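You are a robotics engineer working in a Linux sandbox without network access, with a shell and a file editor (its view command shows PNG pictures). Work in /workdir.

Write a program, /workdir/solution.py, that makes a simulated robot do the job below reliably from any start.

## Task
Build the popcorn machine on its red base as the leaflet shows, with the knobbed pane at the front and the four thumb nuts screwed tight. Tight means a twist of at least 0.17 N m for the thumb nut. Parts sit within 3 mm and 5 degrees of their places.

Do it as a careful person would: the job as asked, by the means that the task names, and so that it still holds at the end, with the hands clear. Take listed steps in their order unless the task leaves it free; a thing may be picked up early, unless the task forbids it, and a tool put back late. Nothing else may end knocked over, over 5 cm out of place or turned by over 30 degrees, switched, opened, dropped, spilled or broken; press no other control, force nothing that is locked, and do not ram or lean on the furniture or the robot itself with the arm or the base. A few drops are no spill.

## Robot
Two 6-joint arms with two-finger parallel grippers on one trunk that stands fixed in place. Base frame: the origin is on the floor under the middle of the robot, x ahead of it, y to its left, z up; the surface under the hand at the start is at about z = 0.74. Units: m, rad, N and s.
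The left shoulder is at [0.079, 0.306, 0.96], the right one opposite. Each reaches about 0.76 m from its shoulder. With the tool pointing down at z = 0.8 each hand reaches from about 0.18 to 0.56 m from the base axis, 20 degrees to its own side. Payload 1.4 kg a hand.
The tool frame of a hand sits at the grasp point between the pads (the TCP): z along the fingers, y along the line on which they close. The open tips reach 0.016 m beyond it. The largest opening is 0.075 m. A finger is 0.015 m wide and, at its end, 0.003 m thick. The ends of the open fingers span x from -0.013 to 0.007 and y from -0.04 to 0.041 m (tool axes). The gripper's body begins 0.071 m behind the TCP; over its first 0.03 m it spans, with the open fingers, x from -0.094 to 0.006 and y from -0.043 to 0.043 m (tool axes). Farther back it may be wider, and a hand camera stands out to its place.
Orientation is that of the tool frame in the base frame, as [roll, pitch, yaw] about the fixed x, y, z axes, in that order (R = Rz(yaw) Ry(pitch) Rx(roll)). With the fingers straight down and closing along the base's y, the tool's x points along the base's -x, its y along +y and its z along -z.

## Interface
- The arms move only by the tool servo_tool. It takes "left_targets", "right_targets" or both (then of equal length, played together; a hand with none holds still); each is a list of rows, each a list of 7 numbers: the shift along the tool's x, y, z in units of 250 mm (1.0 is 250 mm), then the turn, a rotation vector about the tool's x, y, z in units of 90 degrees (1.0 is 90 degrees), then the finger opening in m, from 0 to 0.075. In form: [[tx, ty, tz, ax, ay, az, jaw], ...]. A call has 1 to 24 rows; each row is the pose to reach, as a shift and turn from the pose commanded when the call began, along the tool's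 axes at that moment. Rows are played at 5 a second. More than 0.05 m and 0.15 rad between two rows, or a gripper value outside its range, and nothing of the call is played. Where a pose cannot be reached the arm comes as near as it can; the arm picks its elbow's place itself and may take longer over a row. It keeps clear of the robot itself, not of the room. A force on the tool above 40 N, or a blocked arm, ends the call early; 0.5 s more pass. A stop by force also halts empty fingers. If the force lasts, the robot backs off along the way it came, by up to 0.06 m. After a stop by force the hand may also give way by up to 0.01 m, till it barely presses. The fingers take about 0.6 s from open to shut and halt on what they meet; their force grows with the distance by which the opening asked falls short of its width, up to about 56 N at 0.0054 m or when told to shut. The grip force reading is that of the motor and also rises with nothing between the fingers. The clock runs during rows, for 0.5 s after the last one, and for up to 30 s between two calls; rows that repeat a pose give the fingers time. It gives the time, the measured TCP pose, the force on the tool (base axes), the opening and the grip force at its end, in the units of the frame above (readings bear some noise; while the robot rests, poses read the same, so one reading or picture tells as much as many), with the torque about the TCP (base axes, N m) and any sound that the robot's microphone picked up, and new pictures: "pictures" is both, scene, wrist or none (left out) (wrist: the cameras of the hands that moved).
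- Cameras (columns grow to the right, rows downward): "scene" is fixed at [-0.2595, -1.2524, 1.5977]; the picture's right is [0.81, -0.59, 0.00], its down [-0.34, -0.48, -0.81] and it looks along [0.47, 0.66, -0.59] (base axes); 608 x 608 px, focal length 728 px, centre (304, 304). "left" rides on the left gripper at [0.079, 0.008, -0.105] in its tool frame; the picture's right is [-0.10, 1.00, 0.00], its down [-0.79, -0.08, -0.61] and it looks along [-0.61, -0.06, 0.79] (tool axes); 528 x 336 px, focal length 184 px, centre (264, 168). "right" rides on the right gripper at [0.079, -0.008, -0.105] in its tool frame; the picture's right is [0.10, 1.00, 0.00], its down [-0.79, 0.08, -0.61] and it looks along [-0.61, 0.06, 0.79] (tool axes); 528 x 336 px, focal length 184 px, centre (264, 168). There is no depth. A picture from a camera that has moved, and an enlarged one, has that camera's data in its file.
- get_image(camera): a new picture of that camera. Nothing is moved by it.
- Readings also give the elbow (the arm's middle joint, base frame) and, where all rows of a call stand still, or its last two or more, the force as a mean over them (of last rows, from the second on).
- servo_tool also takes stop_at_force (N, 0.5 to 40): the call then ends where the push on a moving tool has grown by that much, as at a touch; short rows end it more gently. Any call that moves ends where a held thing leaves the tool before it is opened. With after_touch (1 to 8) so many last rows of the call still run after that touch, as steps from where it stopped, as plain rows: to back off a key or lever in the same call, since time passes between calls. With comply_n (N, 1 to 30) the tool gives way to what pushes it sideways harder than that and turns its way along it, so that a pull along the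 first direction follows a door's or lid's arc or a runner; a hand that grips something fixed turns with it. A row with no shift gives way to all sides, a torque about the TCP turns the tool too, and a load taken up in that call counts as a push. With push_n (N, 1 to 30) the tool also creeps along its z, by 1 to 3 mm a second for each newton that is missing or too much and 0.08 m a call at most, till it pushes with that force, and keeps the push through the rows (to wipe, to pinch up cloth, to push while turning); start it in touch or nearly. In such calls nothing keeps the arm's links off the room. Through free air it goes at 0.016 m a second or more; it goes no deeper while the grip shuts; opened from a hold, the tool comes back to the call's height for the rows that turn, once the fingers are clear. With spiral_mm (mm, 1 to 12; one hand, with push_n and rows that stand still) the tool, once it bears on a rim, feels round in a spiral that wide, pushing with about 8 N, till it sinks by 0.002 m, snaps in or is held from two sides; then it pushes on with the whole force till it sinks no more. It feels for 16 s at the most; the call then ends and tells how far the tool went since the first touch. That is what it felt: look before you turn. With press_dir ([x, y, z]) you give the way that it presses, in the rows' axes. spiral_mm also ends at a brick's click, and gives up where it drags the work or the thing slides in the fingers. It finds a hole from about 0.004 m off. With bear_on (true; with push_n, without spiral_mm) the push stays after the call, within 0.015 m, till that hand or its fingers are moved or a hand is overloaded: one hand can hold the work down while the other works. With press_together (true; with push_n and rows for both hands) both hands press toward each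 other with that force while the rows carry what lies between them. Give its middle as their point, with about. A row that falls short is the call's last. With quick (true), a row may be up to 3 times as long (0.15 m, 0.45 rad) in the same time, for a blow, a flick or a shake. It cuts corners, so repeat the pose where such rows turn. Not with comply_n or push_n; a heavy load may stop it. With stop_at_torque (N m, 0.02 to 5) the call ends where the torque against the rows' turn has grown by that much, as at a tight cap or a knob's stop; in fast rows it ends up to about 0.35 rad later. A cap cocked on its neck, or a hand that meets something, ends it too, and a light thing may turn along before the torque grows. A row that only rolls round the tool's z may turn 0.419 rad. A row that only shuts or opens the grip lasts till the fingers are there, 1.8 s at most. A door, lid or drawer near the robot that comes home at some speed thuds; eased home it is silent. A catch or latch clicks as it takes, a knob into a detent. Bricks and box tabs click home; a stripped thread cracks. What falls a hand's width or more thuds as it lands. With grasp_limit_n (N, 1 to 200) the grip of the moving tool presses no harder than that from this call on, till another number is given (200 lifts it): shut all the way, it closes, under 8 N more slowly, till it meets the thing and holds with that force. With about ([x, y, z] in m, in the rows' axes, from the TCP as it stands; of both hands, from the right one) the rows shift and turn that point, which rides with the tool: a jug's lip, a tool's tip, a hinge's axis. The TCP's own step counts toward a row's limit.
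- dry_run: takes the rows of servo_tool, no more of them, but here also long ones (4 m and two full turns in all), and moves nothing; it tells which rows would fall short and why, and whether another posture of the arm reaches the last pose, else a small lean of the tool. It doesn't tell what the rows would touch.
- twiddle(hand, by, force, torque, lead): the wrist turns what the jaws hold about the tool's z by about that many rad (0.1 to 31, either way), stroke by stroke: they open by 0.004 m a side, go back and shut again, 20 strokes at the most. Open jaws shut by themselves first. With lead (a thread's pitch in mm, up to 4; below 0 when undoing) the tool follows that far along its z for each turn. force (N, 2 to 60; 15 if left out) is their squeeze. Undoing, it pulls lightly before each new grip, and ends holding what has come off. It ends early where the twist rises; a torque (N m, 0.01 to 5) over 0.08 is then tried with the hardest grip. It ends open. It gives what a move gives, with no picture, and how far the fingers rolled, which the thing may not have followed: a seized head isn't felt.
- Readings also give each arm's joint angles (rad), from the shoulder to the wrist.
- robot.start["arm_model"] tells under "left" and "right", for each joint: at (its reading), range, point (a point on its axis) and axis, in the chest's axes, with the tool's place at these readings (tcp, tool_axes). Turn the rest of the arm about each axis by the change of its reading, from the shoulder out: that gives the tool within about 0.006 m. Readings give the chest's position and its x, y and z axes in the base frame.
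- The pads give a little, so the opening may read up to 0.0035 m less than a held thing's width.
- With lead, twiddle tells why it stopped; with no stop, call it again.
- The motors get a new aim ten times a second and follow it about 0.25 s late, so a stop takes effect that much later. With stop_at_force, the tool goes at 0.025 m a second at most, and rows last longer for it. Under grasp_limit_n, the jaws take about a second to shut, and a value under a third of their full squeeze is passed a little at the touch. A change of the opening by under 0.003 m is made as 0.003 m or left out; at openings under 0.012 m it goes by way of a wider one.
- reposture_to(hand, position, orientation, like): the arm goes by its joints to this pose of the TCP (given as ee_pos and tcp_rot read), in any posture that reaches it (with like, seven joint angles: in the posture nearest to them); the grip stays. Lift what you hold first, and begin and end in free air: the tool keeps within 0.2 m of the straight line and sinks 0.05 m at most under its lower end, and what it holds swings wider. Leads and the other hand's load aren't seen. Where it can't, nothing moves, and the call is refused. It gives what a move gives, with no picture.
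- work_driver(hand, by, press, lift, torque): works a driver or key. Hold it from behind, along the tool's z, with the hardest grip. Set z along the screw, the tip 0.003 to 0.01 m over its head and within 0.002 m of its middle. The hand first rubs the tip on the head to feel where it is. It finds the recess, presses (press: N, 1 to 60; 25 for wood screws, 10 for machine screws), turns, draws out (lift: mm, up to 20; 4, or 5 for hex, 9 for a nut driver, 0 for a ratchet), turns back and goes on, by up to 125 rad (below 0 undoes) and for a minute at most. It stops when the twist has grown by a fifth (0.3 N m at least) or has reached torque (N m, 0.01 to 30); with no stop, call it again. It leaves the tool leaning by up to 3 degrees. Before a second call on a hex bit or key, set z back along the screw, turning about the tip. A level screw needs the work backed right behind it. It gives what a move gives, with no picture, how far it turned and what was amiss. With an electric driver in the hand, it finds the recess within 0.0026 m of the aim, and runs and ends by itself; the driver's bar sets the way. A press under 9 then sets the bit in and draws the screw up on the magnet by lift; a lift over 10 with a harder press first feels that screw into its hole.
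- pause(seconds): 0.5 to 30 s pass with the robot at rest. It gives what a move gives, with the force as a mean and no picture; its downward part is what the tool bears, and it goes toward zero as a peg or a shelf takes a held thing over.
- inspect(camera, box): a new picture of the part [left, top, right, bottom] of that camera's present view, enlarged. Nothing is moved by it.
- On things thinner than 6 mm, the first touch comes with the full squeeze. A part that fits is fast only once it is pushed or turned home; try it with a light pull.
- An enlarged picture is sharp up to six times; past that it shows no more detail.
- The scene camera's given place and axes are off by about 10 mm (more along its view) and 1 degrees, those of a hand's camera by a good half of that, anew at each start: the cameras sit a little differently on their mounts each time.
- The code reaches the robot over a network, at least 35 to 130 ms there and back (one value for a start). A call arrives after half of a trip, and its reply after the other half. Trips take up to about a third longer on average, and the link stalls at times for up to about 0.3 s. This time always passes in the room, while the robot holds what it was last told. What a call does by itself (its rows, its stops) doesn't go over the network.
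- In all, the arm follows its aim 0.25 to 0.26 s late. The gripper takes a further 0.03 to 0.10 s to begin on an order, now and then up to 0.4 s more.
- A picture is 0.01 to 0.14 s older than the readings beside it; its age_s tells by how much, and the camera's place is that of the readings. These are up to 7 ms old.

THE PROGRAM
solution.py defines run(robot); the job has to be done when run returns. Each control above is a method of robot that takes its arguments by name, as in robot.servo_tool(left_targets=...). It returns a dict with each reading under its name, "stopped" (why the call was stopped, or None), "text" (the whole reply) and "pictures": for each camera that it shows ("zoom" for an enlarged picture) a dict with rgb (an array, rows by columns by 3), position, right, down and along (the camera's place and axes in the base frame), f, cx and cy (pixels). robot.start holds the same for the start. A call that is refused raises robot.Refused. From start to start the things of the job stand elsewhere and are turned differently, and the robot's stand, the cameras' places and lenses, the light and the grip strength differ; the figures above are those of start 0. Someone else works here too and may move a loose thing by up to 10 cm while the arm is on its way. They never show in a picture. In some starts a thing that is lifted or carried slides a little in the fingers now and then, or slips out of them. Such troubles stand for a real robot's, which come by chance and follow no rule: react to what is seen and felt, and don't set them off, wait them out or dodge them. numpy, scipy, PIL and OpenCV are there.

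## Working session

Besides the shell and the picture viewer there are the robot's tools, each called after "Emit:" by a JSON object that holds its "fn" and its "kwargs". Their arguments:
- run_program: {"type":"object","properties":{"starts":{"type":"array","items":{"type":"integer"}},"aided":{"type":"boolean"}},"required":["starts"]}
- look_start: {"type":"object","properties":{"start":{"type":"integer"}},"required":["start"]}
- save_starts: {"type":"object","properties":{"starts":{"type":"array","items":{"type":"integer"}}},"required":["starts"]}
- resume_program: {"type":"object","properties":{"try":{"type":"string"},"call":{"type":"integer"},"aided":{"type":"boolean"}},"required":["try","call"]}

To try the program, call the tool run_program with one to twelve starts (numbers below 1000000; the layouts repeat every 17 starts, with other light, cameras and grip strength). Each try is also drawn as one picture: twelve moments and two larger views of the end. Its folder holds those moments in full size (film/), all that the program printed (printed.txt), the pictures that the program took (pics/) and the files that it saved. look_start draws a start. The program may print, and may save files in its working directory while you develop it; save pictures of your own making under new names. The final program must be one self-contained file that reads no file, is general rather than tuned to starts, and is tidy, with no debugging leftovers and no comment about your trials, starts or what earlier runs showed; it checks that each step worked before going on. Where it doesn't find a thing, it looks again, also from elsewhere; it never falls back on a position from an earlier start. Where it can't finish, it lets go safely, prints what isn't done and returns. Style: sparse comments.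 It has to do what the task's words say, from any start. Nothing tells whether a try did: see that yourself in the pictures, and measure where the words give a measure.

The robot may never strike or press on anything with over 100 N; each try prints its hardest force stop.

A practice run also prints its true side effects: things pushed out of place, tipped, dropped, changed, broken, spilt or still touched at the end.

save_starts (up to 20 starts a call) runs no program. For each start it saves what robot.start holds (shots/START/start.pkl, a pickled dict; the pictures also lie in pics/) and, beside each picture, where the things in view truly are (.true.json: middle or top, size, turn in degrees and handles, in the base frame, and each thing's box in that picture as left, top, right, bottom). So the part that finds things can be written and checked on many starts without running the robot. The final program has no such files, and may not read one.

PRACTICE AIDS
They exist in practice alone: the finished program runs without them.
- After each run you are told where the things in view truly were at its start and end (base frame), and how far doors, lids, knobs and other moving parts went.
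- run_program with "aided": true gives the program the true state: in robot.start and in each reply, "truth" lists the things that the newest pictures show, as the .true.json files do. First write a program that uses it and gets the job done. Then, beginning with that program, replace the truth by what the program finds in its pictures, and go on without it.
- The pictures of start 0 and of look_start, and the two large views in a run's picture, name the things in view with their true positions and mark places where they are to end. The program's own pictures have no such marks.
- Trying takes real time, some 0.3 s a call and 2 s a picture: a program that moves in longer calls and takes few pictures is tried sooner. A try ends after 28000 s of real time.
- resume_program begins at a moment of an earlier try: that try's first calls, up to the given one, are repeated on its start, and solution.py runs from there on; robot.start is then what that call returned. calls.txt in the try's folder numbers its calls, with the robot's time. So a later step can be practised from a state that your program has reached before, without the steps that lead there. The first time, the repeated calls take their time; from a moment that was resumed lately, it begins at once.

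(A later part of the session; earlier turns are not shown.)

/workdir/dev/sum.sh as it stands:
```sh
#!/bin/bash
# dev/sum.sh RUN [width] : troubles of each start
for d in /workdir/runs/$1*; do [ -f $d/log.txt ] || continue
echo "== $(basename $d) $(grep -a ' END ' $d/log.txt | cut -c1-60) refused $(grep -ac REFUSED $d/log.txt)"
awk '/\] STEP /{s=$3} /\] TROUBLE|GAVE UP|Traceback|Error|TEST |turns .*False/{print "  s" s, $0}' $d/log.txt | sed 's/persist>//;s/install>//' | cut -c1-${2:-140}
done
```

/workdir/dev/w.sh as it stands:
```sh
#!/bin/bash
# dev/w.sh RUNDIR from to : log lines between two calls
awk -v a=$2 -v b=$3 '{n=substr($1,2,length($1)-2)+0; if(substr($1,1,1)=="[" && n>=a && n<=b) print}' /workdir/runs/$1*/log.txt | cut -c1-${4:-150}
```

Emit:
{"fn": "run_program", "kwargs": {"starts": [42,48,55,39,50,57,60,61,64,66,68,70], "aided": true}}

```text
start 42: the program ran to its end; ended at 3004 s after 1696 calls; force stops 0; side effects: none; picture: runs/036_start42/film.png
truly, at the start (base frame, m): popcorn machine base middle [0.461, -0.157, 0.792], turned -95.0 degrees; steel pan middle [0.316, -0.551, 0.75], turned 26.0 degrees; heater ring middle [0.293, -0.421, 0.751], turned -131.0 degrees; popping pot middle [0.621, -0.37, 0.764], turned -101.0 degrees; brass stirrer middle [0.297, -0.337, 0.757], turned 87.0 degrees; popping pot lid middle [0.46, -0.372, 0.755], turned -64.0 degrees; corner post middle [0.39, 0.205, 0.833], turned -90.0 degrees; corner post middle [0.45, 0.205, 0.833], turned -90.0 degrees; corner post middle [0.51, 0.205, 0.833], turned -90.0 degrees; corner post middle [0.57, 0.205, 0.833], turned -90.0 degrees; wide pane middle [0.58, 0.05, 0.809], turned -90.0 degrees; narrow pane middle [0.53, 0.05, 0.809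], turned -90.0 degrees; narrow pane middle [0.48, 0.05, 0.809], turned -90.0 degrees; serving pane middle [0.424, 0.05, 0.809], turned -90.0 degrees; machine roof middle [0.521, -0.605, 0.754], turned 77.0 degrees; popcorn sign middle [0.38, 0.05, 0.784], turned -90.0 degrees
truly, at the end (base frame, m): popcorn machine base middle [0.405, -0.349, 0.792], turned -148.0 degrees; steel pan middle [0.407, -0.35, 0.796], turned 32.0 degrees; popping pot middle [0.408, -0.351, 0.835], turned -139.0 degrees; popping pot lid middle [0.409, -0.351, 0.868], turned -61.0 degrees; corner post middle [0.509, -0.363, 0.849], turned -149.0 degrees; corner post middle [0.44, -0.254, 0.849], turned -149.0 degrees; corner post middle [0.374, -0.449, 0.849], turned 121.0 degrees; corner post middle [0.305, -0.339, 0.849], turned -149.0 degrees; wide pane middle [0.442, -0.406, 0.854], turned -148.0 degrees; narrow pane middle [0.34, -0.394, 0.854], turned 122.0 degrees; narrow pane middle [0.475, -0.309, 0.854], turned 123.0 degrees; serving pane middle [0.369, -0.291, 0.854], turned -148.0 degrees; machine roof middle [0.408, -0.351, 0.934], turned -148.0 degrees; popcorn sign middle [0.403, -0.342, 0.964], turned -148.0 degrees; kernel cup middle [0.429, -0.382, 0.931], turned 32.0 degrees; thumb nut middle [0.305, -0.339, 0.936], turned -6.0 degrees
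Setback: the lid is not where it was
Setback: the right arm is held back
Setback: the cup is not where it was

start 48: the program ran to its end; ended at 3437 s after 2013 calls; force stops 0; side effects: none; picture: runs/036_start48/film.png
truly, at the start (base frame, m): popcorn machine base middle [0.514, -0.173, 0.792], turned -75.0 degrees; steel pan middle [0.334, -0.637, 0.75], turned -73.0 degrees; heater ring middle [0.309, -0.462, 0.751], turned -2.0 degrees; popping pot middle [0.547, -0.381, 0.764], turned -88.0 degrees; brass stirrer middle [0.317, -0.126, 0.757], turned -84.0 degrees; popping pot lid middle [0.339, -0.335, 0.755], turned -86.0 degrees; corner post middle [0.39, 0.205, 0.833], turned -90.0 degrees; corner post middle [0.45, 0.205, 0.833], turned -90.0 degrees; corner post middle [0.51, 0.205, 0.833], turned -90.0 degrees; corner post middle [0.57, 0.205, 0.833], turned -90.0 degrees; wide pane middle [0.58, 0.05, 0.809], turned -90.0 degrees; narrow pane middle [0.53, 0.05, 0.809], turned -90.0 degrees; narrow pane middle [0.48, 0.05, 0.809], turned -90.0 degrees; serving pane middle [0.424, 0.05, 0.809], turned -90.0 degrees; machine roof middle [0.541, -0.587, 0.754], turned -165.0 degrees; popcorn sign middle [0.38, 0.05, 0.784], turned -90.0 degrees
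truly, at the end (base frame, m): popcorn machine base middle [0.424, -0.389, 0.792], turned -148.0 degrees; steel pan middle [0.426, -0.39, 0.796], turned -148.0 degrees; popping pot middle [0.427, -0.392, 0.835], turned -152.0 degrees; popping pot lid middle [0.427, -0.392, 0.868], turned -130.0 degrees; corner post middle [0.528, -0.404, 0.849], turned 121.0 degrees; corner post middle [0.46, -0.294, 0.849], turned -149.0 degrees; corner post middle [0.392, -0.489, 0.849], turned 120.0 degrees; corner post middle [0.324, -0.378, 0.849], turned 120.0 degrees; wide pane middle [0.46, -0.446, 0.854], turned -148.0 degrees; narrow pane middle [0.359, -0.434, 0.854], turned 122.0 degrees; narrow pane middle [0.494, -0.349, 0.854], turned 122.0 degrees; serving pane middle [0.389, -0.331, 0.854], turned -148.0 degrees; machine roof middle [0.427, -0.391, 0.934], turned -148.0 degrees; popcorn sign middle [0.422, -0.383, 0.964], turned -148.0 degrees; kernel cup middle [0.447, -0.423, 0.931], turned -92.0 degrees; thumb nut middle [0.324, -0.378, 0.936], turned -6.0 degrees
Setback: the nut is not where it was
Setback: the nut is not where it was
Setback: the nut was not found again
Setback: the nut was not found again
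Setback: the nut is not where it was
Setback: the nut is not where it was

start 55: the program ran to its end; ended at 3008 s after 1741 calls; force stops 0; side effects: none; picture: runs/036_start55/film.png
truly, at the start (base frame, m): popcorn machine base middle [0.503, -0.163, 0.792], turned -96.0 degrees; steel pan middle [0.323, -0.629, 0.75], turned -106.0 degrees; heater ring middle [0.371, -0.458, 0.751], turned 147.0 degrees; popping pot middle [0.591, -0.363, 0.764], turned 174.0 degrees; brass stirrer middle [0.31, -0.366, 0.757], turned -7.0 degrees; popping pot lid middle [0.448, -0.352, 0.755], turned -86.0 degrees; corner post middle [0.39, 0.205, 0.833], turned -90.0 degrees; corner post middle [0.45, 0.205, 0.833], turned -90.0 degrees; corner post middle [0.51, 0.205, 0.833], turned -90.0 degrees; corner post middle [0.57, 0.205, 0.833], turned -90.0 degrees; wide pane middle [0.58, 0.05, 0.809], turned -90.0 degrees; narrow pane middle [0.53, 0.05, 0.809], turned -90.0 degrees; narrow pane middle [0.48, 0.05, 0.809], turned -90.0 degrees; serving pane middle [0.424, 0.05, 0.809], turned -90.0 degrees; machine roof middle [0.512, -0.578, 0.754], turned 88.0 degrees; popcorn sign middle [0.38, 0.05, 0.784], turned -90.0 degrees
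truly, at the end (base frame, m): popcorn machine base middle [0.411, -0.203, 0.792], turned -122.0 degrees; steel pan middle [0.413, -0.204, 0.796], turned 58.0 degrees; popping pot middle [0.412, -0.205, 0.835], turned 169.0 degrees; corner post middle [0.51, -0.172, 0.849], turned -123.0 degrees; corner post middle [0.4, -0.103, 0.849], turned -123.0 degrees; corner post middle [0.426, -0.307, 0.849], turned 148.0 degrees; corner post middle [0.316, -0.238, 0.849], turned -123.0 degrees; wide pane middle [0.469, -0.239, 0.854], turned -122.0 degrees; narrow pane middle [0.371, -0.273, 0.854], turned 148.0 degrees; narrow pane middle [0.455, -0.137, 0.854], turned 149.0 degrees; serving pane middle [0.353, -0.167, 0.854], turned -122.0 degrees; machine roof middle [0.414, -0.205, 0.934], turned -122.0 degrees; popcorn sign middle [0.406, -0.2, 0.964], turned -122.0 degrees; kernel cup middle [0.443, -0.224, 0.931], turned 86.0 degrees; thumb nut middle [0.426, -0.307, 0.936], turned -30.0 degrees; thumb nut middle [0.4, -0.103, 0.936], turned 11.0 degrees
Setback: the right arm is held back

start 39: the program ran to its end; ended at 3257 s after 1978 calls; force stops 0; side effects: none; picture: runs/036_start39/film.png
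truly, at the start (base frame, m): popcorn machine base middle [0.529, -0.129, 0.792], turned -83.0 degrees; steel pan middle [0.342, -0.491, 0.75], turned -92.0 degrees; heater ring middle [0.318, -0.335, 0.751], turned 104.0 degrees; popping pot middle [0.635, -0.299, 0.764], turned -178.0 degrees; brass stirrer middle [0.285, -0.148, 0.757], turned -4.0 degrees; popping pot lid middle [0.468, -0.312, 0.755], turned -93.0 degrees; corner post middle [0.39, 0.255, 0.833], turned -90.0 degrees; corner post middle [0.45, 0.255, 0.833], turned -90.0 degrees; corner post middle [0.51, 0.255, 0.833], turned -90.0 degrees; corner post middle [0.57, 0.255, 0.833], turned -90.0 degrees; wide pane middle [0.58, 0.1, 0.809], turned -90.0 degrees; narrow pane middle [0.53, 0.1, 0.809], turned -90.0 degrees; narrow pane middle [0.48, 0.1, 0.809], turned -90.0 degrees; serving pane middle [0.424, 0.1, 0.809], turned -90.0 degrees; machine roof middle [0.562, -0.518, 0.754], turned -64.0 degrees; popcorn sign middle [0.38, 0.1, 0.784], turned -90.0 degrees
truly, at the end (base frame, m): popcorn machine base middle [0.406, -0.204, 0.792], turned -119.0 degrees; steel pan middle [0.408, -0.206, 0.796], turned -119.0 degrees; popping pot middle [0.409, -0.205, 0.835], turned 166.0 degrees; brass stirrer middle [0.404, -0.213, 0.832], turned -118.0 degrees; popping pot lid middle [0.408, -0.205, 0.868], turned -107.0 degrees; corner post middle [0.504, -0.166, 0.849], turned 150.0 degrees; corner post middle [0.39, -0.104, 0.849], turned -119.0 degrees; corner post middle [0.313, -0.244, 0.849], turned 150.0 degrees; narrow pane middle [0.37, -0.275, 0.854], turned 151.0 degrees; narrow pane middle [0.447, -0.136, 0.854], turned 151.0 degrees; serving pane middle [0.346, -0.172, 0.854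], turned -119.0 degrees; machine roof middle [0.409, -0.205, 0.934], turned -119.0 degrees; popcorn sign middle [0.4, -0.201, 0.964], turned -119.0 degrees; kernel cup middle [0.442, -0.221, 0.931], turned -134.0 degrees; thumb nut middle [0.313, -0.244, 0.936], turned 12.0 degrees; thumb nut middle [0.427, -0.307, 0.936], turned -10.0 degrees
Setback: the pan does not sit right
Setback: the heater is not where it was
Setback: the heater did not go in
Setback: the roof is not where it was

start 50: the program ran to its end; ended at 3307 s after 1926 calls; force stops 0; side effects: none; picture: runs/036_start50/film.png
truly, at the start (base frame, m): popcorn machine base middle [0.477, -0.03, 0.792], turned -90.0 degrees; steel pan middle [0.33, -0.478, 0.75], turned -21.0 degrees; heater ring middle [0.305, -0.109, 0.751], turned -96.0 degrees; popping pot middle [0.649, 0.01, 0.764], turned 24.0 degrees; brass stirrer middle [0.446, -0.325, 0.757], turned -82.0 degrees; popping pot lid middle [0.434, -0.218, 0.755], turned -84.0 degrees; corner post middle [0.39, 0.355, 0.833], turned -90.0 degrees; corner post middle [0.45, 0.355, 0.833], turned -90.0 degrees; corner post middle [0.51, 0.355, 0.833], turned -90.0 degrees; corner post middle [0.57, 0.355, 0.833], turned -90.0 degrees; wide pane middle [0.58, 0.2, 0.809], turned -90.0 degrees; narrow pane middle [0.53, 0.2, 0.809], turned -90.0 degrees; narrow pane middle [0.48, 0.2, 0.809], turned -90.0 degrees; serving pane middle [0.424, 0.2, 0.809], turned -90.0 degrees; machine roof middle [0.541, -0.481, 0.754], turned -13.0 degrees; popcorn sign middle [0.38, 0.2, 0.784], turned -90.0 degrees
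truly, at the end (base frame, m): popcorn machine base middle [0.312, -0.016, 0.792], turned -173.0 degrees; steel pan middle [0.313, -0.019, 0.796], turned 6.0 degrees; popping pot middle [0.313, -0.019, 0.835], turned 39.0 degrees; popping pot lid middle [0.312, -0.019, 0.868], turned -60.0 degrees; corner post middle [0.384, 0.055, 0.849], turned -174.0 degrees; corner post middle [0.399, -0.074, 0.849], turned -174.0 degrees; corner post middle [0.226, 0.036, 0.849], turned -84.0 degrees; corner post middle [0.241, -0.093, 0.849], turned -175.0 degrees; wide pane middle [0.321, -0.083, 0.854], turned -173.0 degrees; narrow pane middle [0.233, -0.029, 0.854], turned -83.0 degrees; narrow pane middle [0.392, -0.009, 0.854], turned -83.0 degrees; serving pane middle [0.305, 0.051, 0.854], turned -173.0 degrees; machine roof middle [0.313, -0.019, 0.934], turned -172.0 degrees; popcorn sign middle [0.311, -0.011, 0.964], turned -172.0 degrees; kernel cup middle [0.318, -0.053, 0.931], turned -91.0 degrees; thumb nut middle [0.226, 0.036, 0.936], turned -127.0 degrees

start 57: the program ran to its end; ended at 3140 s after 1728 calls; force stops 0; side effects: none; picture: runs/036_start57/film.png
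truly, at the start (base frame, m): popcorn machine base middle [0.515, -0.104, 0.792], turned -92.0 degrees; steel pan middle [0.324, -0.539, 0.75], turned -106.0 degrees; heater ring middle [0.292, -0.371, 0.751], turned -111.0 degrees; popping pot middle [0.547, -0.319, 0.764], turned 93.0 degrees; brass stirrer middle [0.297, -0.248, 0.757], turned -103.0 degrees; popping pot lid middle [0.427, -0.282, 0.755], turned -74.0 degrees; corner post middle [0.39, 0.255, 0.833], turned -90.0 degrees; corner post middle [0.45, 0.255, 0.833], turned -90.0 degrees; corner post middle [0.51, 0.255, 0.833], turned -90.0 degrees; corner post middle [0.57, 0.255, 0.833], turned -90.0 degrees; wide pane middle [0.58, 0.1, 0.809], turned -90.0 degrees; narrow pane middle [0.53, 0.1, 0.809], turned -90.0 degrees; narrow pane middle [0.48, 0.1, 0.809], turned -90.0 degrees; serving pane middle [0.424, 0.1, 0.809], turned -90.0 degrees; machine roof middle [0.547, -0.558, 0.754], turned -57.0 degrees; popcorn sign middle [0.38, 0.1, 0.784], turned -90.0 degrees
truly, at the end (base frame, m): popcorn machine base middle [0.417, -0.344, 0.792], turned -144.0 degrees; steel pan middle [0.419, -0.345, 0.796], turned 36.0 degrees; popping pot middle [0.419, -0.347, 0.835], turned 65.0 degrees; popping pot lid middle [0.42, -0.347, 0.868], turned -100.0 degrees; corner post middle [0.521, -0.352, 0.849], turned -145.0 degrees; corner post middle [0.445, -0.247, 0.849], turned -145.0 degrees; corner post middle [0.392, -0.446, 0.849], turned 124.0 degrees; corner post middle [0.316, -0.341, 0.849], turned 125.0 degrees; wide pane middle [0.457, -0.399, 0.854], turned -144.0 degrees; narrow pane middle [0.354, -0.393, 0.854], turned 126.0 degrees; narrow pane middle [0.483, -0.299, 0.854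], turned 126.0 degrees; serving pane middle [0.378, -0.289, 0.854], turned -144.0 degrees; machine roof middle [0.418, -0.347, 0.934], turned -144.0 degrees; popcorn sign middle [0.413, -0.339, 0.964], turned -144.0 degrees; kernel cup middle [0.439, -0.376, 0.931], turned 12.0 degrees; thumb nut middle [0.392, -0.446, 0.936], turned -62.0 degrees

start 60: the program ran to its end; ended at 3083 s after 1810 calls; force stops 0; side effects: none; picture: runs/036_start60/film.png
truly, at the start (base frame, m): popcorn machine base middle [0.46, -0.162, 0.792], turned -87.0 degrees; steel pan middle [0.33, -0.543, 0.75], turned -21.0 degrees; heater ring middle [0.284, -0.401, 0.751], turned -80.0 degrees; popping pot middle [0.651, -0.191, 0.764], turned 141.0 degrees; brass stirrer middle [0.307, -0.312, 0.757], turned 45.0 degrees; popping pot lid middle [0.425, -0.346, 0.755], turned -90.0 degrees; corner post middle [0.39, 0.205, 0.833], turned -90.0 degrees; corner post middle [0.45, 0.205, 0.833], turned -90.0 degrees; corner post middle [0.51, 0.205, 0.833], turned -90.0 degrees; corner post middle [0.57, 0.205, 0.833], turned -90.0 degrees; wide pane middle [0.58, 0.05, 0.809], turned -90.0 degrees; narrow pane middle [0.53, 0.05, 0.809], turned -90.0 degrees; narrow pane middle [0.48, 0.05, 0.809], turned -90.0 degrees; serving pane middle [0.424, 0.05, 0.809], turned -90.0 degrees; machine roof middle [0.556, -0.542, 0.754], turned -69.0 degrees; popcorn sign middle [0.38, 0.05, 0.784], turned -90.0 degrees
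truly, at the end (base frame, m): popcorn machine base middle [0.417, -0.267, 0.792], turned -131.0 degrees; steel pan middle [0.419, -0.268, 0.796], turned 49.0 degrees; popping pot middle [0.42, -0.27, 0.835], turned 84.0 degrees; popping pot lid middle [0.42, -0.271, 0.868], turned -101.0 degrees; corner post middle [0.521, -0.252, 0.849], turned -133.0 degrees; corner post middle [0.424, -0.166, 0.849], turned -132.0 degrees; corner post middle [0.415, -0.372, 0.849], turned 137.0 degrees; corner post middle [0.318, -0.286, 0.849], turned 137.0 degrees; wide pane middle [0.468, -0.313, 0.854], turned -131.0 degrees; narrow pane middle [0.367, -0.329, 0.854], turned 139.0 degrees; narrow pane middle [0.473, -0.209, 0.854], turned 139.0 degrees; serving pane middle [0.366, -0.222, 0.854], turned -131.0 degrees; machine roof middle [0.419, -0.27, 0.934], turned -131.0 degrees; popcorn sign middle [0.412, -0.263, 0.964], turned -131.0 degrees; kernel cup middle [0.446, -0.292, 0.931], turned -128.0 degrees; thumb nut middle [0.318, -0.286, 0.936], turned 11.0 degrees
Setback: the stirrer is not where it was
Setback: the nut is not where it was

start 61: the program ran to its end; ended at 3314 s after 1876 calls; force stops 0; side effects: none; picture: runs/036_start61/film.png
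truly, at the start (base frame, m): popcorn machine base middle [0.474, -0.117, 0.792], turned -91.0 degrees; steel pan middle [0.339, -0.581, 0.75], turned -117.0 degrees; heater ring middle [0.296, -0.354, 0.751], turned 156.0 degrees; popping pot middle [0.575, -0.336, 0.764], turned -34.0 degrees; brass stirrer middle [0.653, -0.116, 0.757], turned 52.0 degrees; popping pot lid middle [0.441, -0.345, 0.755], turned -83.0 degrees; corner post middle [0.39, 0.255, 0.833], turned -90.0 degrees; corner post middle [0.45, 0.255, 0.833], turned -90.0 degrees; corner post middle [0.51, 0.255, 0.833], turned -90.0 degrees; corner post middle [0.57, 0.255, 0.833], turned -90.0 degrees; wide pane middle [0.58, 0.1, 0.809], turned -90.0 degrees; narrow pane middle [0.53, 0.1, 0.809], turned -90.0 degrees; narrow pane middle [0.48, 0.1, 0.809], turned -90.0 degrees; serving pane middle [0.424, 0.1, 0.809], turned -90.0 degrees; machine roof middle [0.577, -0.572, 0.754], turned 104.0 degrees; popcorn sign middle [0.38, 0.1, 0.784], turned -90.0 degrees
truly, at the end (base frame, m): popcorn machine base middle [0.435, -0.338, 0.792], turned -146.0 degrees; steel pan middle [0.437, -0.339, 0.796], turned 34.0 degrees; heater ring middle [0.437, -0.34, 0.8], turned 152.0 degrees; popping pot middle [0.437, -0.34, 0.835], turned -67.0 degrees; popping pot lid middle [0.438, -0.341, 0.868], turned -95.0 degrees; corner post middle [0.539, -0.348, 0.849], turned -147.0 degrees; corner post middle [0.466, -0.241, 0.849], turned -147.0 degrees; corner post middle [0.407, -0.439, 0.849], turned 123.0 degrees; corner post middle [0.334, -0.332, 0.849], turned -147.0 degrees; wide pane middle [0.473, -0.393, 0.854], turned -145.0 degrees; narrow pane middle [0.371, -0.386, 0.854], turned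 124.0 degrees; narrow pane middle [0.502, -0.294, 0.854], turned 124.0 degrees; serving pane middle [0.397, -0.281, 0.854], turned -145.0 degrees; machine roof middle [0.438, -0.34, 0.934], turned -146.0 degrees; popcorn sign middle [0.433, -0.332, 0.964], turned -146.0 degrees; kernel cup middle [0.459, -0.371, 0.931], turned -18.0 degrees
Setback: the right arm is held back
Setback: the right arm was stopped on its way
Setback: the wide pane is not where it was
Setback: the wide pane is not where it was

start 64: the program ran to its end; ended at 3336 s after 1992 calls; force stops 0; side effects: none; picture: runs/036_start64/film.png
truly, at the start (base frame, m): popcorn machine base middle [0.544, -0.102, 0.792], turned 9.0 degrees; steel pan middle [0.312, -0.499, 0.75], turned -50.0 degrees; heater ring middle [0.32, -0.176, 0.751], turned -118.0 degrees; popping pot middle [0.605, -0.274, 0.764], turned 96.0 degrees; brass stirrer middle [0.307, -0.302, 0.757], turned 28.0 degrees; popping pot lid middle [0.479, -0.295, 0.755], turned -94.0 degrees; corner post middle [0.39, 0.255, 0.833], turned -90.0 degrees; corner post middle [0.45, 0.255, 0.833], turned -90.0 degrees; corner post middle [0.51, 0.255, 0.833], turned -90.0 degrees; corner post middle [0.57, 0.255, 0.833], turned -90.0 degrees; wide pane middle [0.58, 0.1, 0.809], turned -90.0 degrees; narrow pane middle [0.53, 0.1, 0.809], turned -90.0 degrees; narrow pane middle [0.48, 0.1, 0.809], turned -90.0 degrees; serving pane middle [0.424, 0.1, 0.809], turned -90.0 degrees; machine roof middle [0.54, -0.525, 0.754], turned 133.0 degrees; popcorn sign middle [0.38, 0.1, 0.784], turned -90.0 degrees
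truly, at the end (base frame, m): popcorn machine base middle [0.367, -0.366, 0.792], turned 31.0 degrees; steel pan middle [0.367, -0.364, 0.796], turned 31.0 degrees; popping pot middle [0.367, -0.363, 0.835], turned 134.0 degrees; popping pot lid middle [0.366, -0.364, 0.868], turned -50.0 degrees; corner post middle [0.468, -0.378, 0.849], turned -150.0 degrees; corner post middle [0.4, -0.267, 0.849], turned -150.0 degrees; corner post middle [0.331, -0.461, 0.849], turned 120.0 degrees; corner post middle [0.264, -0.35, 0.849], turned 120.0 degrees; wide pane middle [0.332, -0.309, 0.854], turned -149.0 degrees; narrow pane middle [0.297, -0.405, 0.854], turned 121.0 degrees; narrow pane middle [0.435, -0.323, 0.854], turned 122.0 degrees; serving pane middle [0.402, -0.425, 0.854], turned 31.0 degrees; machine roof middle [0.365, -0.364, 0.934], turned 32.0 degrees; popcorn sign middle [0.37, -0.372, 0.964], turned 31.0 degrees; kernel cup middle [0.344, -0.332, 0.931], turned -139.0 degrees; thumb nut middle [0.264, -0.35, 0.936], turned -45.0 degrees
Setback: the heater is not where it was
Setback: the nut is not where it was
Setback: the sign is not where it was

start 66: the program ran to its end; ended at 5084 s after 2827 calls; force stops 0; side effects: none; picture: runs/036_start66/film.png
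truly, at the start (base frame, m): popcorn machine base middle [0.467, -0.21, 0.792], turned -98.0 degrees; steel pan middle [0.313, -0.636, 0.75], turned -149.0 degrees; heater ring middle [0.289, -0.413, 0.751], turned 112.0 degrees; popping pot middle [0.569, -0.392, 0.764], turned -72.0 degrees; brass stirrer middle [0.312, -0.162, 0.757], turned -98.0 degrees; popping pot lid middle [0.427, -0.428, 0.755], turned -56.0 degrees; corner post middle [0.39, 0.155, 0.833], turned -90.0 degrees; corner post middle [0.45, 0.155, 0.833], turned -90.0 degrees; corner post middle [0.51, 0.155, 0.833], turned -90.0 degrees; corner post middle [0.57, 0.155, 0.833], turned -90.0 degrees; wide pane middle [0.58, 0.0, 0.809], turned -90.0 degrees; narrow pane middle [0.53, 0.0, 0.809], turned -90.0 degrees; narrow pane middle [0.48, 0.0, 0.809], turned -90.0 degrees; serving pane middle [0.424, 0.0, 0.809], turned -90.0 degrees; machine roof middle [0.512, -0.616, 0.754], turned -92.0 degrees; popcorn sign middle [0.38, 0.0, 0.784], turned -90.0 degrees
truly, at the end (base frame, m): popcorn machine base middle [0.425, -0.368, 0.792], turned -148.0 degrees; steel pan middle [0.427, -0.369, 0.796], turned -148.0 degrees; heater ring middle [0.428, -0.37, 0.8], turned 97.0 degrees; popping pot middle [0.428, -0.371, 0.835], turned -105.0 degrees; brass stirrer middle [0.42, -0.375, 0.832], turned -147.0 degrees; popping pot lid middle [0.428, -0.371, 0.868], turned -86.0 degrees; corner post middle [0.529, -0.384, 0.849], turned -149.0 degrees; corner post middle [0.461, -0.273, 0.849], turned -150.0 degrees; corner post middle [0.393, -0.468, 0.849], turned -150.0 degrees; corner post middle [0.325, -0.357, 0.849], turned -150.0 degrees; wide pane middle [0.461, -0.426, 0.854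], turned -148.0 degrees; narrow pane middle [0.359, -0.413, 0.854], turned 122.0 degrees; narrow pane middle [0.495, -0.328, 0.854], turned 122.0 degrees; serving pane middle [0.39, -0.31, 0.854], turned -148.0 degrees; machine roof middle [0.428, -0.371, 0.934], turned -148.0 degrees; popcorn sign middle [0.423, -0.363, 0.964], turned -148.0 degrees
Setback: the post did not go in
Setback: the wide pane does not sit right
Setback: the wide pane could not be held over its place
Setback: the cup is not where it was
Setback: the cup is not where it was
Setback: the cup was not found again
Setback: the cup was not found again
Setback: the cup was not found again
Setback: the cup was not found again
Setback: the cup was not found again
Setback: the cup was not found again

start 68: the program ran to its end; ended at 2788 s after 1633 calls; force stops 0; side effects: none; picture: runs/036_start68/film.png
truly, at the start (base frame, m): popcorn machine base middle [0.471, -0.227, 0.792], turned -89.0 degrees; steel pan middle [0.291, -0.678, 0.75], turned 122.0 degrees; heater ring middle [0.269, -0.346, 0.751], turned -139.0 degrees; popping pot middle [0.661, -0.219, 0.764], turned -75.0 degrees; brass stirrer middle [0.539, -0.409, 0.757], turned -62.0 degrees; popping pot lid middle [0.398, -0.419, 0.755], turned -101.0 degrees; corner post middle [0.34, 0.155, 0.833], turned -90.0 degrees; corner post middle [0.4, 0.155, 0.833], turned -90.0 degrees; corner post middle [0.46, 0.155, 0.833], turned -90.0 degrees; corner post middle [0.52, 0.155, 0.833], turned -90.0 degrees; wide pane middle [0.53, 0.0, 0.809], turned -90.0 degrees; narrow pane middle [0.48, 0.0, 0.809], turned -90.0 degrees; narrow pane middle [0.43, 0.0, 0.809], turned -90.0 degrees; serving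 pane middle [0.374, 0.0, 0.809], turned -90.0 degrees; machine roof middle [0.492, -0.61, 0.754], turned -95.0 degrees; popcorn sign middle [0.33, 0.0, 0.784], turned -90.0 degrees
truly, at the end (base frame, m): popcorn machine base middle [0.414, -0.346, 0.792], turned -143.0 degrees; steel pan middle [0.416, -0.347, 0.796], turned -143.0 degrees; heater ring middle [0.416, -0.348, 0.8], turned -120.0 degrees; popping pot middle [0.417, -0.349, 0.835], turned -151.0 degrees; popping pot lid middle [0.417, -0.349, 0.868], turned -123.0 degrees; corner post middle [0.519, -0.352, 0.849], turned -144.0 degrees; corner post middle [0.44, -0.248, 0.849], turned -145.0 degrees; corner post middle [0.391, -0.448, 0.849], turned -145.0 degrees; corner post middle [0.313, -0.345, 0.849], turned 125.0 degrees; wide pane middle [0.455, -0.4, 0.854], turned -143.0 degrees; narrow pane middle [0.352, -0.397, 0.854], turned 127.0 degrees; narrow pane middle [0.48, -0.3, 0.854], turned 127.0 degrees; serving pane middle [0.373, -0.292, 0.854], turned -143.0 degrees; machine roof middle [0.416, -0.349, 0.934], turned -143.0 degrees; popcorn sign middle [0.411, -0.341, 0.964], turned -143.0 degrees; kernel cup middle [0.44, -0.378, 0.931], turned 118.0 degrees
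Setback: the wide pane did not go in

start 70: the program ran to its end; ended at 2743 s after 1645 calls; force stops 0; side effects: none; picture: runs/036_start70/film.png
truly, at the start (base frame, m): popcorn machine base middle [0.422, -0.211, 0.792], turned -91.0 degrees; steel pan middle [0.286, -0.591, 0.75], turned -84.0 degrees; heater ring middle [0.267, -0.468, 0.751], turned -114.0 degrees; popping pot middle [0.552, -0.384, 0.764], turned -71.0 degrees; brass stirrer middle [0.255, -0.311, 0.757], turned -132.0 degrees; popping pot lid middle [0.401, -0.384, 0.755], turned -96.0 degrees; corner post middle [0.34, 0.155, 0.833], turned -90.0 degrees; corner post middle [0.4, 0.155, 0.833], turned -90.0 degrees; corner post middle [0.46, 0.155, 0.833], turned -90.0 degrees; corner post middle [0.52, 0.155, 0.833], turned -90.0 degrees; wide pane middle [0.53, 0.0, 0.809], turned -90.0 degrees; narrow pane middle [0.48, 0.0, 0.809], turned -90.0 degrees; narrow pane middle [0.43, 0.0, 0.809], turned -90.0 degrees; serving pane middle [0.374, 0.0, 0.809], turned -90.0 degrees; machine roof middle [0.491, -0.642, 0.754], turned 146.0 degrees; popcorn sign middle [0.33, 0.0, 0.784], turned -90.0 degrees
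truly, at the end (base frame, m): popcorn machine base middle [0.4, -0.369, 0.792], turned -144.0 degrees; steel pan middle [0.403, -0.371, 0.796], turned 36.0 degrees; popping pot middle [0.403, -0.372, 0.835], turned -99.0 degrees; popping pot lid middle [0.404, -0.373, 0.868], turned -119.0 degrees; corner post middle [0.505, -0.377, 0.849], turned 124.0 degrees; corner post middle [0.429, -0.272, 0.849], turned -146.0 degrees; corner post middle [0.375, -0.471, 0.849], turned -146.0 degrees; corner post middle [0.299, -0.367, 0.849], turned 125.0 degrees; wide pane middle [0.44, -0.425, 0.854], turned -144.0 degrees; narrow pane middle [0.338, -0.419, 0.854], turned 126.0 degrees; narrow pane middle [0.467, -0.325, 0.854], turned 126.0 degrees; serving pane middle [0.36, -0.314, 0.854], turned -144.0 degrees; machine roof middle [0.403, -0.372, 0.934], turned -144.0 degrees; popcorn sign middle [0.397, -0.364, 0.964], turned -144.0 degrees; kernel cup middle [0.425, -0.4, 0.931], turned -69.0 degrees; thumb nut middle [0.375, -0.471, 0.937], turned -54.0 degrees
```

```bash
cd /workdir; dev/sum.sh 036; du -sh runs/036*|tail -3
```

```text
== 036_start39 [1978] END wall 5617 cpu 372 sim 3257 refused 0
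  s0 [172] TROUBLE the pan does not sit right install:2261
  s1 [223] TROUBLE the heater is not where it was fetch>pick>pick>grasp:1517
  s1 [311] TROUBLE the heater did not go in seat:2222
  s13 [1230] TROUBLE the roof is not where it was fetch>pick>pick>reach>line>steer>send>send:750
== 036_start42 [1696] END wall 4930 cpu 323 sim 3004 refused 0
  s4 [312] TROUBLE the lid is not where it was seat>approach>travel>glide>send>send:750
  s5 [428] TROUBLE the right arm is held back fetch>pick>pick>grasp>reach:796
  s18 [1580] TROUBLE the cup is not where it was fetch>pick>pick>grasp:1517
== 036_start48 [2013] END wall 5479 cpu 434 sim 3437 refused 0
  s14 [1010] TROUBLE the nut is not where it was fetch>pick>pick>reach>line>steer>send>send:750
  s14 [1054] TROUBLE the nut is not where it was fetch:1634
  s14 [1168] TROUBLE the nut was not found again refind>search:2332
  s14 [1276] TROUBLE the nut was not found again refind>search:2332
  s14 [1304] TROUBLE the nut is not where it was fetch>turn_over>relay>pick>pick>grasp:1517
  s14 [1341] TROUBLE the nut is not where it was fetch:1634
== 036_start50 [1926] END wall 5447 cpu 350 sim 3307 refused 0
== 036_start55 [1741] END wall 5521 cpu 337 sim 3008 refused 0
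  s10 [724] TROUBLE the right arm is held back fetch>pick>pick>grasp>reach:796
== 036_start57 [1728] END wall 5296 cpu 361 sim 3140 refused 0
== 036_start60 [1810] END wall 5155 cpu 331 sim 3083 refused 0
  s3 [259] TROUBLE the stirrer is not where it was fetch>pick>pick>grasp:1517
  s17 [1515] TROUBLE the nut is not where it was fetch>pick>pick>grasp:1517
== 036_start61 [1876] END wall 5639 cpu 397 sim 3314 refused 0
  s3 [275] TROUBLE the right arm is held back fetch>relay>pick>pick>reach:796
  s9 [746] TROUBLE the right arm was stopped on its way fetch>pick>pick>grasp>view>travel:932
  s11 [917] TROUBLE the wide pane is not where it was fetch>pick>pick>grasp:1508
  s11 [931] TROUBLE the wide pane is not where it was fetch>pick>pick>grasp:1508
== 036_start64 [1992] END wall 5393 cpu 324 sim 3336 refused 0
  s1 [174] TROUBLE the heater is not where it was fetch>pick>pick>reach>line>steer>send>send:750
  s17 [1663] TROUBLE the nut is not where it was fetch>pick>pick>grasp:1517
  s19 [1908] TROUBLE the sign is not where it was seat>approach>sight:1941
== 036_start66 [2827] END wall 7453 cpu 1116 sim 5083 refused 0
  s7 [564] TROUBLE the post did not go in seat:2222
  s11 [935] TROUBLE the wide pane does not sit right install:2261
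  s11 [998] TROUBLE the wide pane could not be held over its place seat>slot>hover:1965
  s18 [1834] TROUBLE the cup is not where it was fetch>relay>pick>pick>grasp:1517
  s18 [1966] TROUBLE the cup is not where it was fetch>turn_over:1734
  s18 [2101] TROUBLE the cup was not found again refind>search:2332
  s18 [2234] TROUBLE the cup was not found again refind>search:2332
  s18 [2367] TROUBLE the cup was not found again refind>search:2332
  s18 [2503] TROUBLE the cup was not found again refind>search:2332
  s18 [2636] TROUBLE the cup was not found again refind>search:2332
  s18 [2769] TROUBLE the cup was not found again refind>search:2332
  s18 [2769] GAVE UP 18 the cup was not found again
== 036_start68 [1633] END wall 4893 cpu 286 sim 2788 refused 0
  s11 [809] TROUBLE the wide pane did not go in seat:2222
== 036_start70 [1645] END wall 4818 cpu 278 sim 2743 refused 0
1.2G	runs/036_start66
841M	runs/036_start68
851M	runs/036_start70
```

```bash
cd /workdir && du -sh runs/036_start66/* | sort -h | tail -4; ls runs/036_start66 | tr '\n' ' '; dev/w.sh 036_start66 1760 2110 170
```

```text
2.3M	runs/036_start66/cp_trouble_2769.pkl
2.3M	runs/036_start66/film
253M	runs/036_start66/pics
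851M	runs/036_start66/fits
after_0.jpg after_1.jpg after_10.jpg after_11.jpg after_12.jpg after_13.jpg after_14.jpg after_15.jpg after_16.jpg after_17.jpg after_18.jpg after_19.jpg after_2.jpg after_3.jpg after_4.jpg after_5.jpg after_6.jpg after_7.jpg after_8.jpg after_9.jpg calls.txt cp_0.pkl cp_1.pkl cp_10.pkl cp_11.pkl cp_12.pkl cp_13.pkl cp_14.pkl cp_15.pkl cp_16.pkl cp_17.pkl cp_18.pkl cp_19.pkl cp_2.pkl cp_3.pkl cp_4.pkl cp_5.pkl cp_6.pkl cp_7.pkl cp_8.pkl cp_9.pkl cp_drag.pkl cp_learn.pkl cp_trouble_0564.pkl cp_trouble_0935.pkl cp_trouble_0998.pkl cp_trouble_1834.pkl cp_trouble_1966.pkl cp_trouble_2101.pkl cp_trouble_2234.pkl cp_trouble_2367.pkl cp_trouble_2503.pkl cp_trouble_2636.pkl cp_trouble_2769.pkl film film.png fits log.txt lost_1838.png lost_1845.png lost_1971.png lost_1978.png lost_2104.png lost_2111.png lost_2237.png lost_2244.png lost_2370.png lost_2377.png lost_2506.png lost_2513.png lost_2639.png lost_2646.png pics posture_1852.png posture_1857.png posture_1906.png posture_1911.png posture_1960.png posture_1965.png posture_1985.png posture_1990.png posture_2039.png posture_2044.png posture_2093.png posture_2098.png posture_2118.png posture_2123.png posture_2172.png posture_2177.png posture_2226.png posture_2231.png posture_2251.png posture_2256.png posture_2305.png posture_2310.png posture_2359.png posture_2364.png posture_2385.png posture_2391.png posture_2441.png posture_2446.png posture_2495.png posture_2500.png posture_2520.png posture_2525.png posture_2574.png posture_2579.png posture_2628.png posture_2633.png posture_2653.png posture_2658.png posture_2707.png posture_2712.png posture_2761.png posture_2766.png printed.txt sends.pkl solution.py trouble_0563.jpg trouble_0934.jpg trouble_0997.jpg trouble_1833.jpg trouble_1965.jpg trouble_2100.jpg trouble_2233.jpg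 trouble_2366.jpg trouble_2502.jpg trouble_2635.jpg trouble_2768.jpg [1760]   stroke 6 24 0.09 24.1 [-0.1  0.8 -0.8  3.4  2.2  5.2]
[1766]   stroke 7 24 0.12 24.1 [ 0.1 -0.2 -2.  -2.3  5.1  5.4]
[1773]   stroke 8 24 0.08 24.1 [ 0.4  0.2 -0.1  4.7  0.2 10.1]
[1779]   stroke 9 24 0.11 24.4 [ 0.1  0.2 -1.2  1.2  3.1 10.3]
[1784]   stroke 10 24 0.08 23.7 [ 0.1 -0.6 -0.3 -5.2 -5.5  5.7]
[1790]   ! servo_tool {'stopped': 'stopped in row 20 (right hand): the torque grew by the amount asked; the commanded pose is now the measured one'}
[1790]   stroke 11 24 -0.14 24.1 [  2.    1.8  -2.    4.3  -5.7 743.2]
[1798]    wring 0 0 -0.01 -0.12 [ 0.3 -0.2 -1.6] 23.7
[1799]    wring 35 11 0.14 0.03 [ 0.3 -0.5 -1.9] 23.7
[1800]    wring 70 52 0.16 0.05 [ 0.4  1.2 -2.3] 23.7
[1801]    wring 105 83 0.15 0.04 [-0.2  0.  -2.1] 23.3
[1802]    wring 140 114 0.14 0.03 [-0.   0.2 -2.3] 23.3
[1803]    wring 175 148 0.19 0.08 [ 0.1  0.6 -2.3] 23.3
[1804]    wring 210 177 0.24 0.13 [ 0.1  1.  -2.2] 23.3
[1805]    wring 245 211 0.27 0.16 [ 0.   0.3 -2.3] 23.3
[1806]    wring 280 245 0.27 0.16 [-0.1  1.3 -2.3] 23.3
[1807]    wring 314 277 0.32 0.21 [ 0.1  0.3 -1.8] 23.3
[1808]    wring 345 304 0.38 0.27 [ 0.2  2.1 -2.4] 23.3
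[1809]    wring 370 327 0.44 0.33 [ 0.1  1.  -2.1] 23.3
[1810]    wring 387 347 0.37 0.26 [-0.3  1.1 -2.2] 23.3
[1811]    wring 402 360 0.35 0.24 [ 0.2  1.4 -2. ] 23.3
[1812]    wring 418 375 0.45 0.34 [-0.1  0.9 -2.3] 23.3
[1813]    wring 434 388 0.37 0.26 [ 0.1  0.7 -2.5] 23.3
[1814]    wring 450 402 0.38 0.27 [-0.1  2.  -2.2] 23.3
[1815]    wring 464 418 0.39 0.28 [ 0.2  0.9 -2.3] 23.3
[1816]    wring 481 438 0.41 0.3 [ 0.2  1.  -2. ] 23.3
[1817]    wring 496 446 0.44 0.33 [ 0.3  0.9 -1.6] 23.3
[1818]    wring 509 460 0.41 0.3 [ 0.2  1.  -1.9] 23.3
[1819]    wring 520 472 0.42 0.31 [ 0.1  1.  -2.1] 23.3
[1820]    wring 531 479 0.38 0.27 [-0.2  0.9 -2.4] 23.3
[1821]    wring 545 497 0.41 0.3 [-0.   1.  -2.4] 23.3
[1822]    wring 559 506 0.45 0.34 [-0.   0.9 -2.1] 23.3
[1823]    wring 571 514 0.45 0.34 [ 0.1  0.9 -2.3] 23.3
[1825] turns 6.208333333333334 True
[1825] CHECKPOINT 17 time 3198
[1826] TRUTH 17 [('pan', [-1.0, -1.0, 6.0], 0), ('heater', [-1.0, 0.0, 10.0], 0), ('pot', [-1.0, 1.0, 45.0], 0), ('stirrer', [8.0, 0.0, 42.0], 0), ('lid', [-1.0, 1.0, 78.
[1826] STEP 18 ('cup',) wall 5803 cpu 411 sim 3198
[1826] direct cup inf
[1826] relay cup left 1.11 [246.8  28.7 737.9] [ 0.  0. 44.] [ 0.  0. -1.]
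[1832]    fit 1832_737 cup/l 0.00 0.05 [ 8.1  2.5 -1.1  5.1  6.9 19.6]
[1834] CHECKPOINT trouble_1834 time 3211
[1834] TROUBLE the cup is not where it was persist>install>fetch>relay>pick>pick>grasp:1517
[1835] view left 0.26 -0.36 0.0 0.0
[1839]    fit 1839_738 cup/l 0.00 0.00 [ 9.6  0.3  0.7 11.3  8.5 -5.9]
[1841] view right 0.38 0.98 0.0 0.0
[1846]    fit 1846_739 cup/r 0.00 0.00 [ -9.9  -0.3  -3.7   6.    0.8 -72.1]
[1849] locate cup [(np.float64(0.17), array([177.9,   2.9,   0.7])), (np.float64(0.19), array([183.4, -15.3,  17.4])), (np.float64(0.24), array([228. , -75.6,  32. ]))]
[1849] view left 0.18 0.1 0.0 0.0
[1852] locate cup [(np.float64(0.08), array([ 76.3,  -4.7, -31.4])), (np.float64(0.19), array([ 48.2,  -4.3, -15.1])), (np.float64(0.15), array([58.9,  2.1,  0. ]))]
[1854] locate cup [(np.float64(0.17), array([177.9,   2.9,   0.7])), (np.float64(0.19), array([183.4, -15.3,  17.4])), (np.float64(0.21), array([172.6,  -2.7,  33. ]))]
[1854] view left 0.18 -0.38 0.0 0.0
[1857] locate cup [(np.float64(0.09), array([-47.3,  22.1, -32.3])), (np.float64(0.14), array([-35.7,   2.6, -14.7])), (np.float64(0.24), array([-41.6, -22.5,   0.1]))]
[1903] locate cup [(np.float64(0.13), array([  462.6, -1065.4,     0.4])), (np.float64(0.25), array([  439.8, -1066.9,    17.7])), (np.float64(0.19), array([  446.1, -105
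[1903] view right 0.21 0.74 0.0 0.0
[1906] locate cup [(np.float64(0.06), array([ 22.4,  56.1, -16.3])), (np.float64(0.11), array([ 5.2, 53.5,  0.5])), (np.float64(0.07), array([10.4, 46.5, 15.7]))]
[1908] locate cup [(0.0, array([-184.6, -488.9, -737.5])), (np.float64(0.21), array([  438.9, -1005.8,    17.8])), (np.float64(0.12), array([ 418.7, -999.4,   31.9]))]
[1908] view right 0.22 0.51 0.0 0.0
[1911] locate cup [(np.float64(0.06), array([ 19. , -56.7, -17.4])), (np.float64(0.14), array([ 8.2, 18.1,  0.8])), (np.float64(0.07), array([  8.7, -44.9,  14.4]))]
[1957] locate cup [(0.0, array([-184.6, -488.9, -737.5])), (np.float64(0.12), array([  419.6, -1117.3,    17.9])), (np.float64(0.07), array([  400. , -1142.8,    32.3]))]
[1957] view right 0.19 0.68 0.0 0.0
[1960] locate cup [(np.float64(0.07), array([ 35.6,  36.7, -17. ])), (np.float64(0.09), array([26.9, 40.6, -1. ])), (np.float64(0.06), array([56.8, 56.3, 14.4]))]
[1962] locate cup [(0.0, array([-184.6, -488.9, -737.5])), (np.float64(0.11), array([  408.7, -1163.6,    18. ])), (np.float64(0.07), array([  400. , -1142.8,    32.3]))]
[1962] view right 0.19 0.83 0.0 0.0
[1965] locate cup [(np.float64(0.05), array([ 27.1,  70.5, -17.4])), (np.float64(0.24), array([ 55.1, -11.7,   3.7])), (np.float64(0.26), array([ 24.7, -62.1,  17.9]))]
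[1966] CHECKPOINT trouble_1966 time 3456
[1966] TROUBLE the cup is not where it was persist>install>fetch>turn_over:1734
[1968] view right 0.29 0.81 0.0 0.0
[1972]    fit 1972_740 cup/r 0.00 0.99 [16.6 -9.7  3.4 -2.2 -0.4 12.5]
[1974] view left 0.87 0.95 0.12 0.0
[1979]    fit 1979_741 cup/l 0.00 0.24 [ -4.6  -9.6   1.    4.7   5.8 153.4]
[1982] locate cup [(np.float64(0.09), array([ 13.4, 154.6, -35.3])), (np.float64(0.18), array([-10.9, 154.8, -19. ])), (np.float64(0.07), array([ -3. , 147.3,  -3.5]))]
[1982] view right 0.18 0.74 0.0 0.0
[1985] locate cup [(np.float64(0.06), array([ 39.7,  72.5, -16.3])), (np.float64(0.11), array([31.8, 68.9,  1.4])), (np.float64(0.07), array([26.9, 75. , 16.4]))]
[1987] locate cup [(np.float64(0.08), array([ 21.4, 210.2, -35.3])), (np.float64(0.23), array([ -1.8, 214.8, -18.2])), (np.float64(0.12), array([-17. , 201.4,  -5.1]))]
[1987] view right 0.2 0.59 0.0 0.0
[1990] locate cup [(np.float64(0.05), array([ 21.9, -50. , -16.8])), (np.float64(0.14), array([ 2.2, 15.8,  0.9])), (np.float64(0.05), array([ 12.8, -38.2,  14.2]))]
[2036] locate cup [(np.float64(0.21), array([-432.8, 1079.4,  -35. ])), (np.float64(0.38), array([-415.4, 1086.1,  -17.5])), (np.float64(0.3), array([-423.3, 1060. ,   -4
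[2036] view left 0.2 -0.35 0.0 0.0
[2039] locate cup [(np.float64(0.06), array([-45.7,  66.1, -17.8])), (np.float64(0.15), array([-49.7,  49.2,  -0.6])), (np.float64(0.14), array([-66.2,  64.8,  14. ]))]
[2041] locate cup [(np.float64(0.24), array([-432.7, 1225.2,  -35.3])), (np.float64(0.29), array([-414.6, 1130.5,  -17.9])), (np.float64(0.3), array([-473.3, 1189.3,   -3
[2041] view left 0.18 -0.26 0.0 0.0
[2044] locate cup [(np.float64(0.06), array([ 77.3, -84.8, -32.3])), (np.float64(0.27), array([ 53.5, -93. , -14.5])), (np.float64(0.17), array([ 58.9, -74.8,  -0.4]))]
[2090] locate cup [(np.float64(0.24), array([-433.3, 1221.4,  -35.3])), (np.float64(0.29), array([-413.8, 1235.2,  -17.7])), (np.float64(0.3), array([-458.2, 1247.6,   -3
[2090] view left 0.17 -0.35 0.0 0.0
[2093] locate cup [(np.float64(0.0), array([  4.8, -41.1, -32.2])), (np.float64(0.05), array([ 21. , -39.6, -15. ])), (np.float64(0.07), array([ 25.8, -42.9,  -0.5]))]
[2095] locate cup [(0.0, array([-618. ,  736.8, -773.4])), (np.float64(0.15), array([ 25.7,  49.8, -17.6])), (np.float64(0.06), array([-28.6,  99.2,  -4.7]))]
[2095] view right 0.2 0.95 0.0 0.0
[2098] locate cup [(np.float64(0.07), array([ -0.7,  73.5, -17.8])), (np.float64(0.19), array([23.8, 59.2, -1.7])), (np.float64(0.14), array([  5.1, 100.2,  14.3]))]
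[2101] CHECKPOINT trouble_2101 time 3710
[2101] TROUBLE the cup was not found again persist>refind>search:2332
[2101] view right 0.26 0.86 0.0 0.0
[2105]    fit 2105_742 cup/r 0.00 0.53 [ 23.3  -7.4  -2.   -2.8   2.5 -76.6]
[2107] view left 0.87 0.88 0.5 0.0
```

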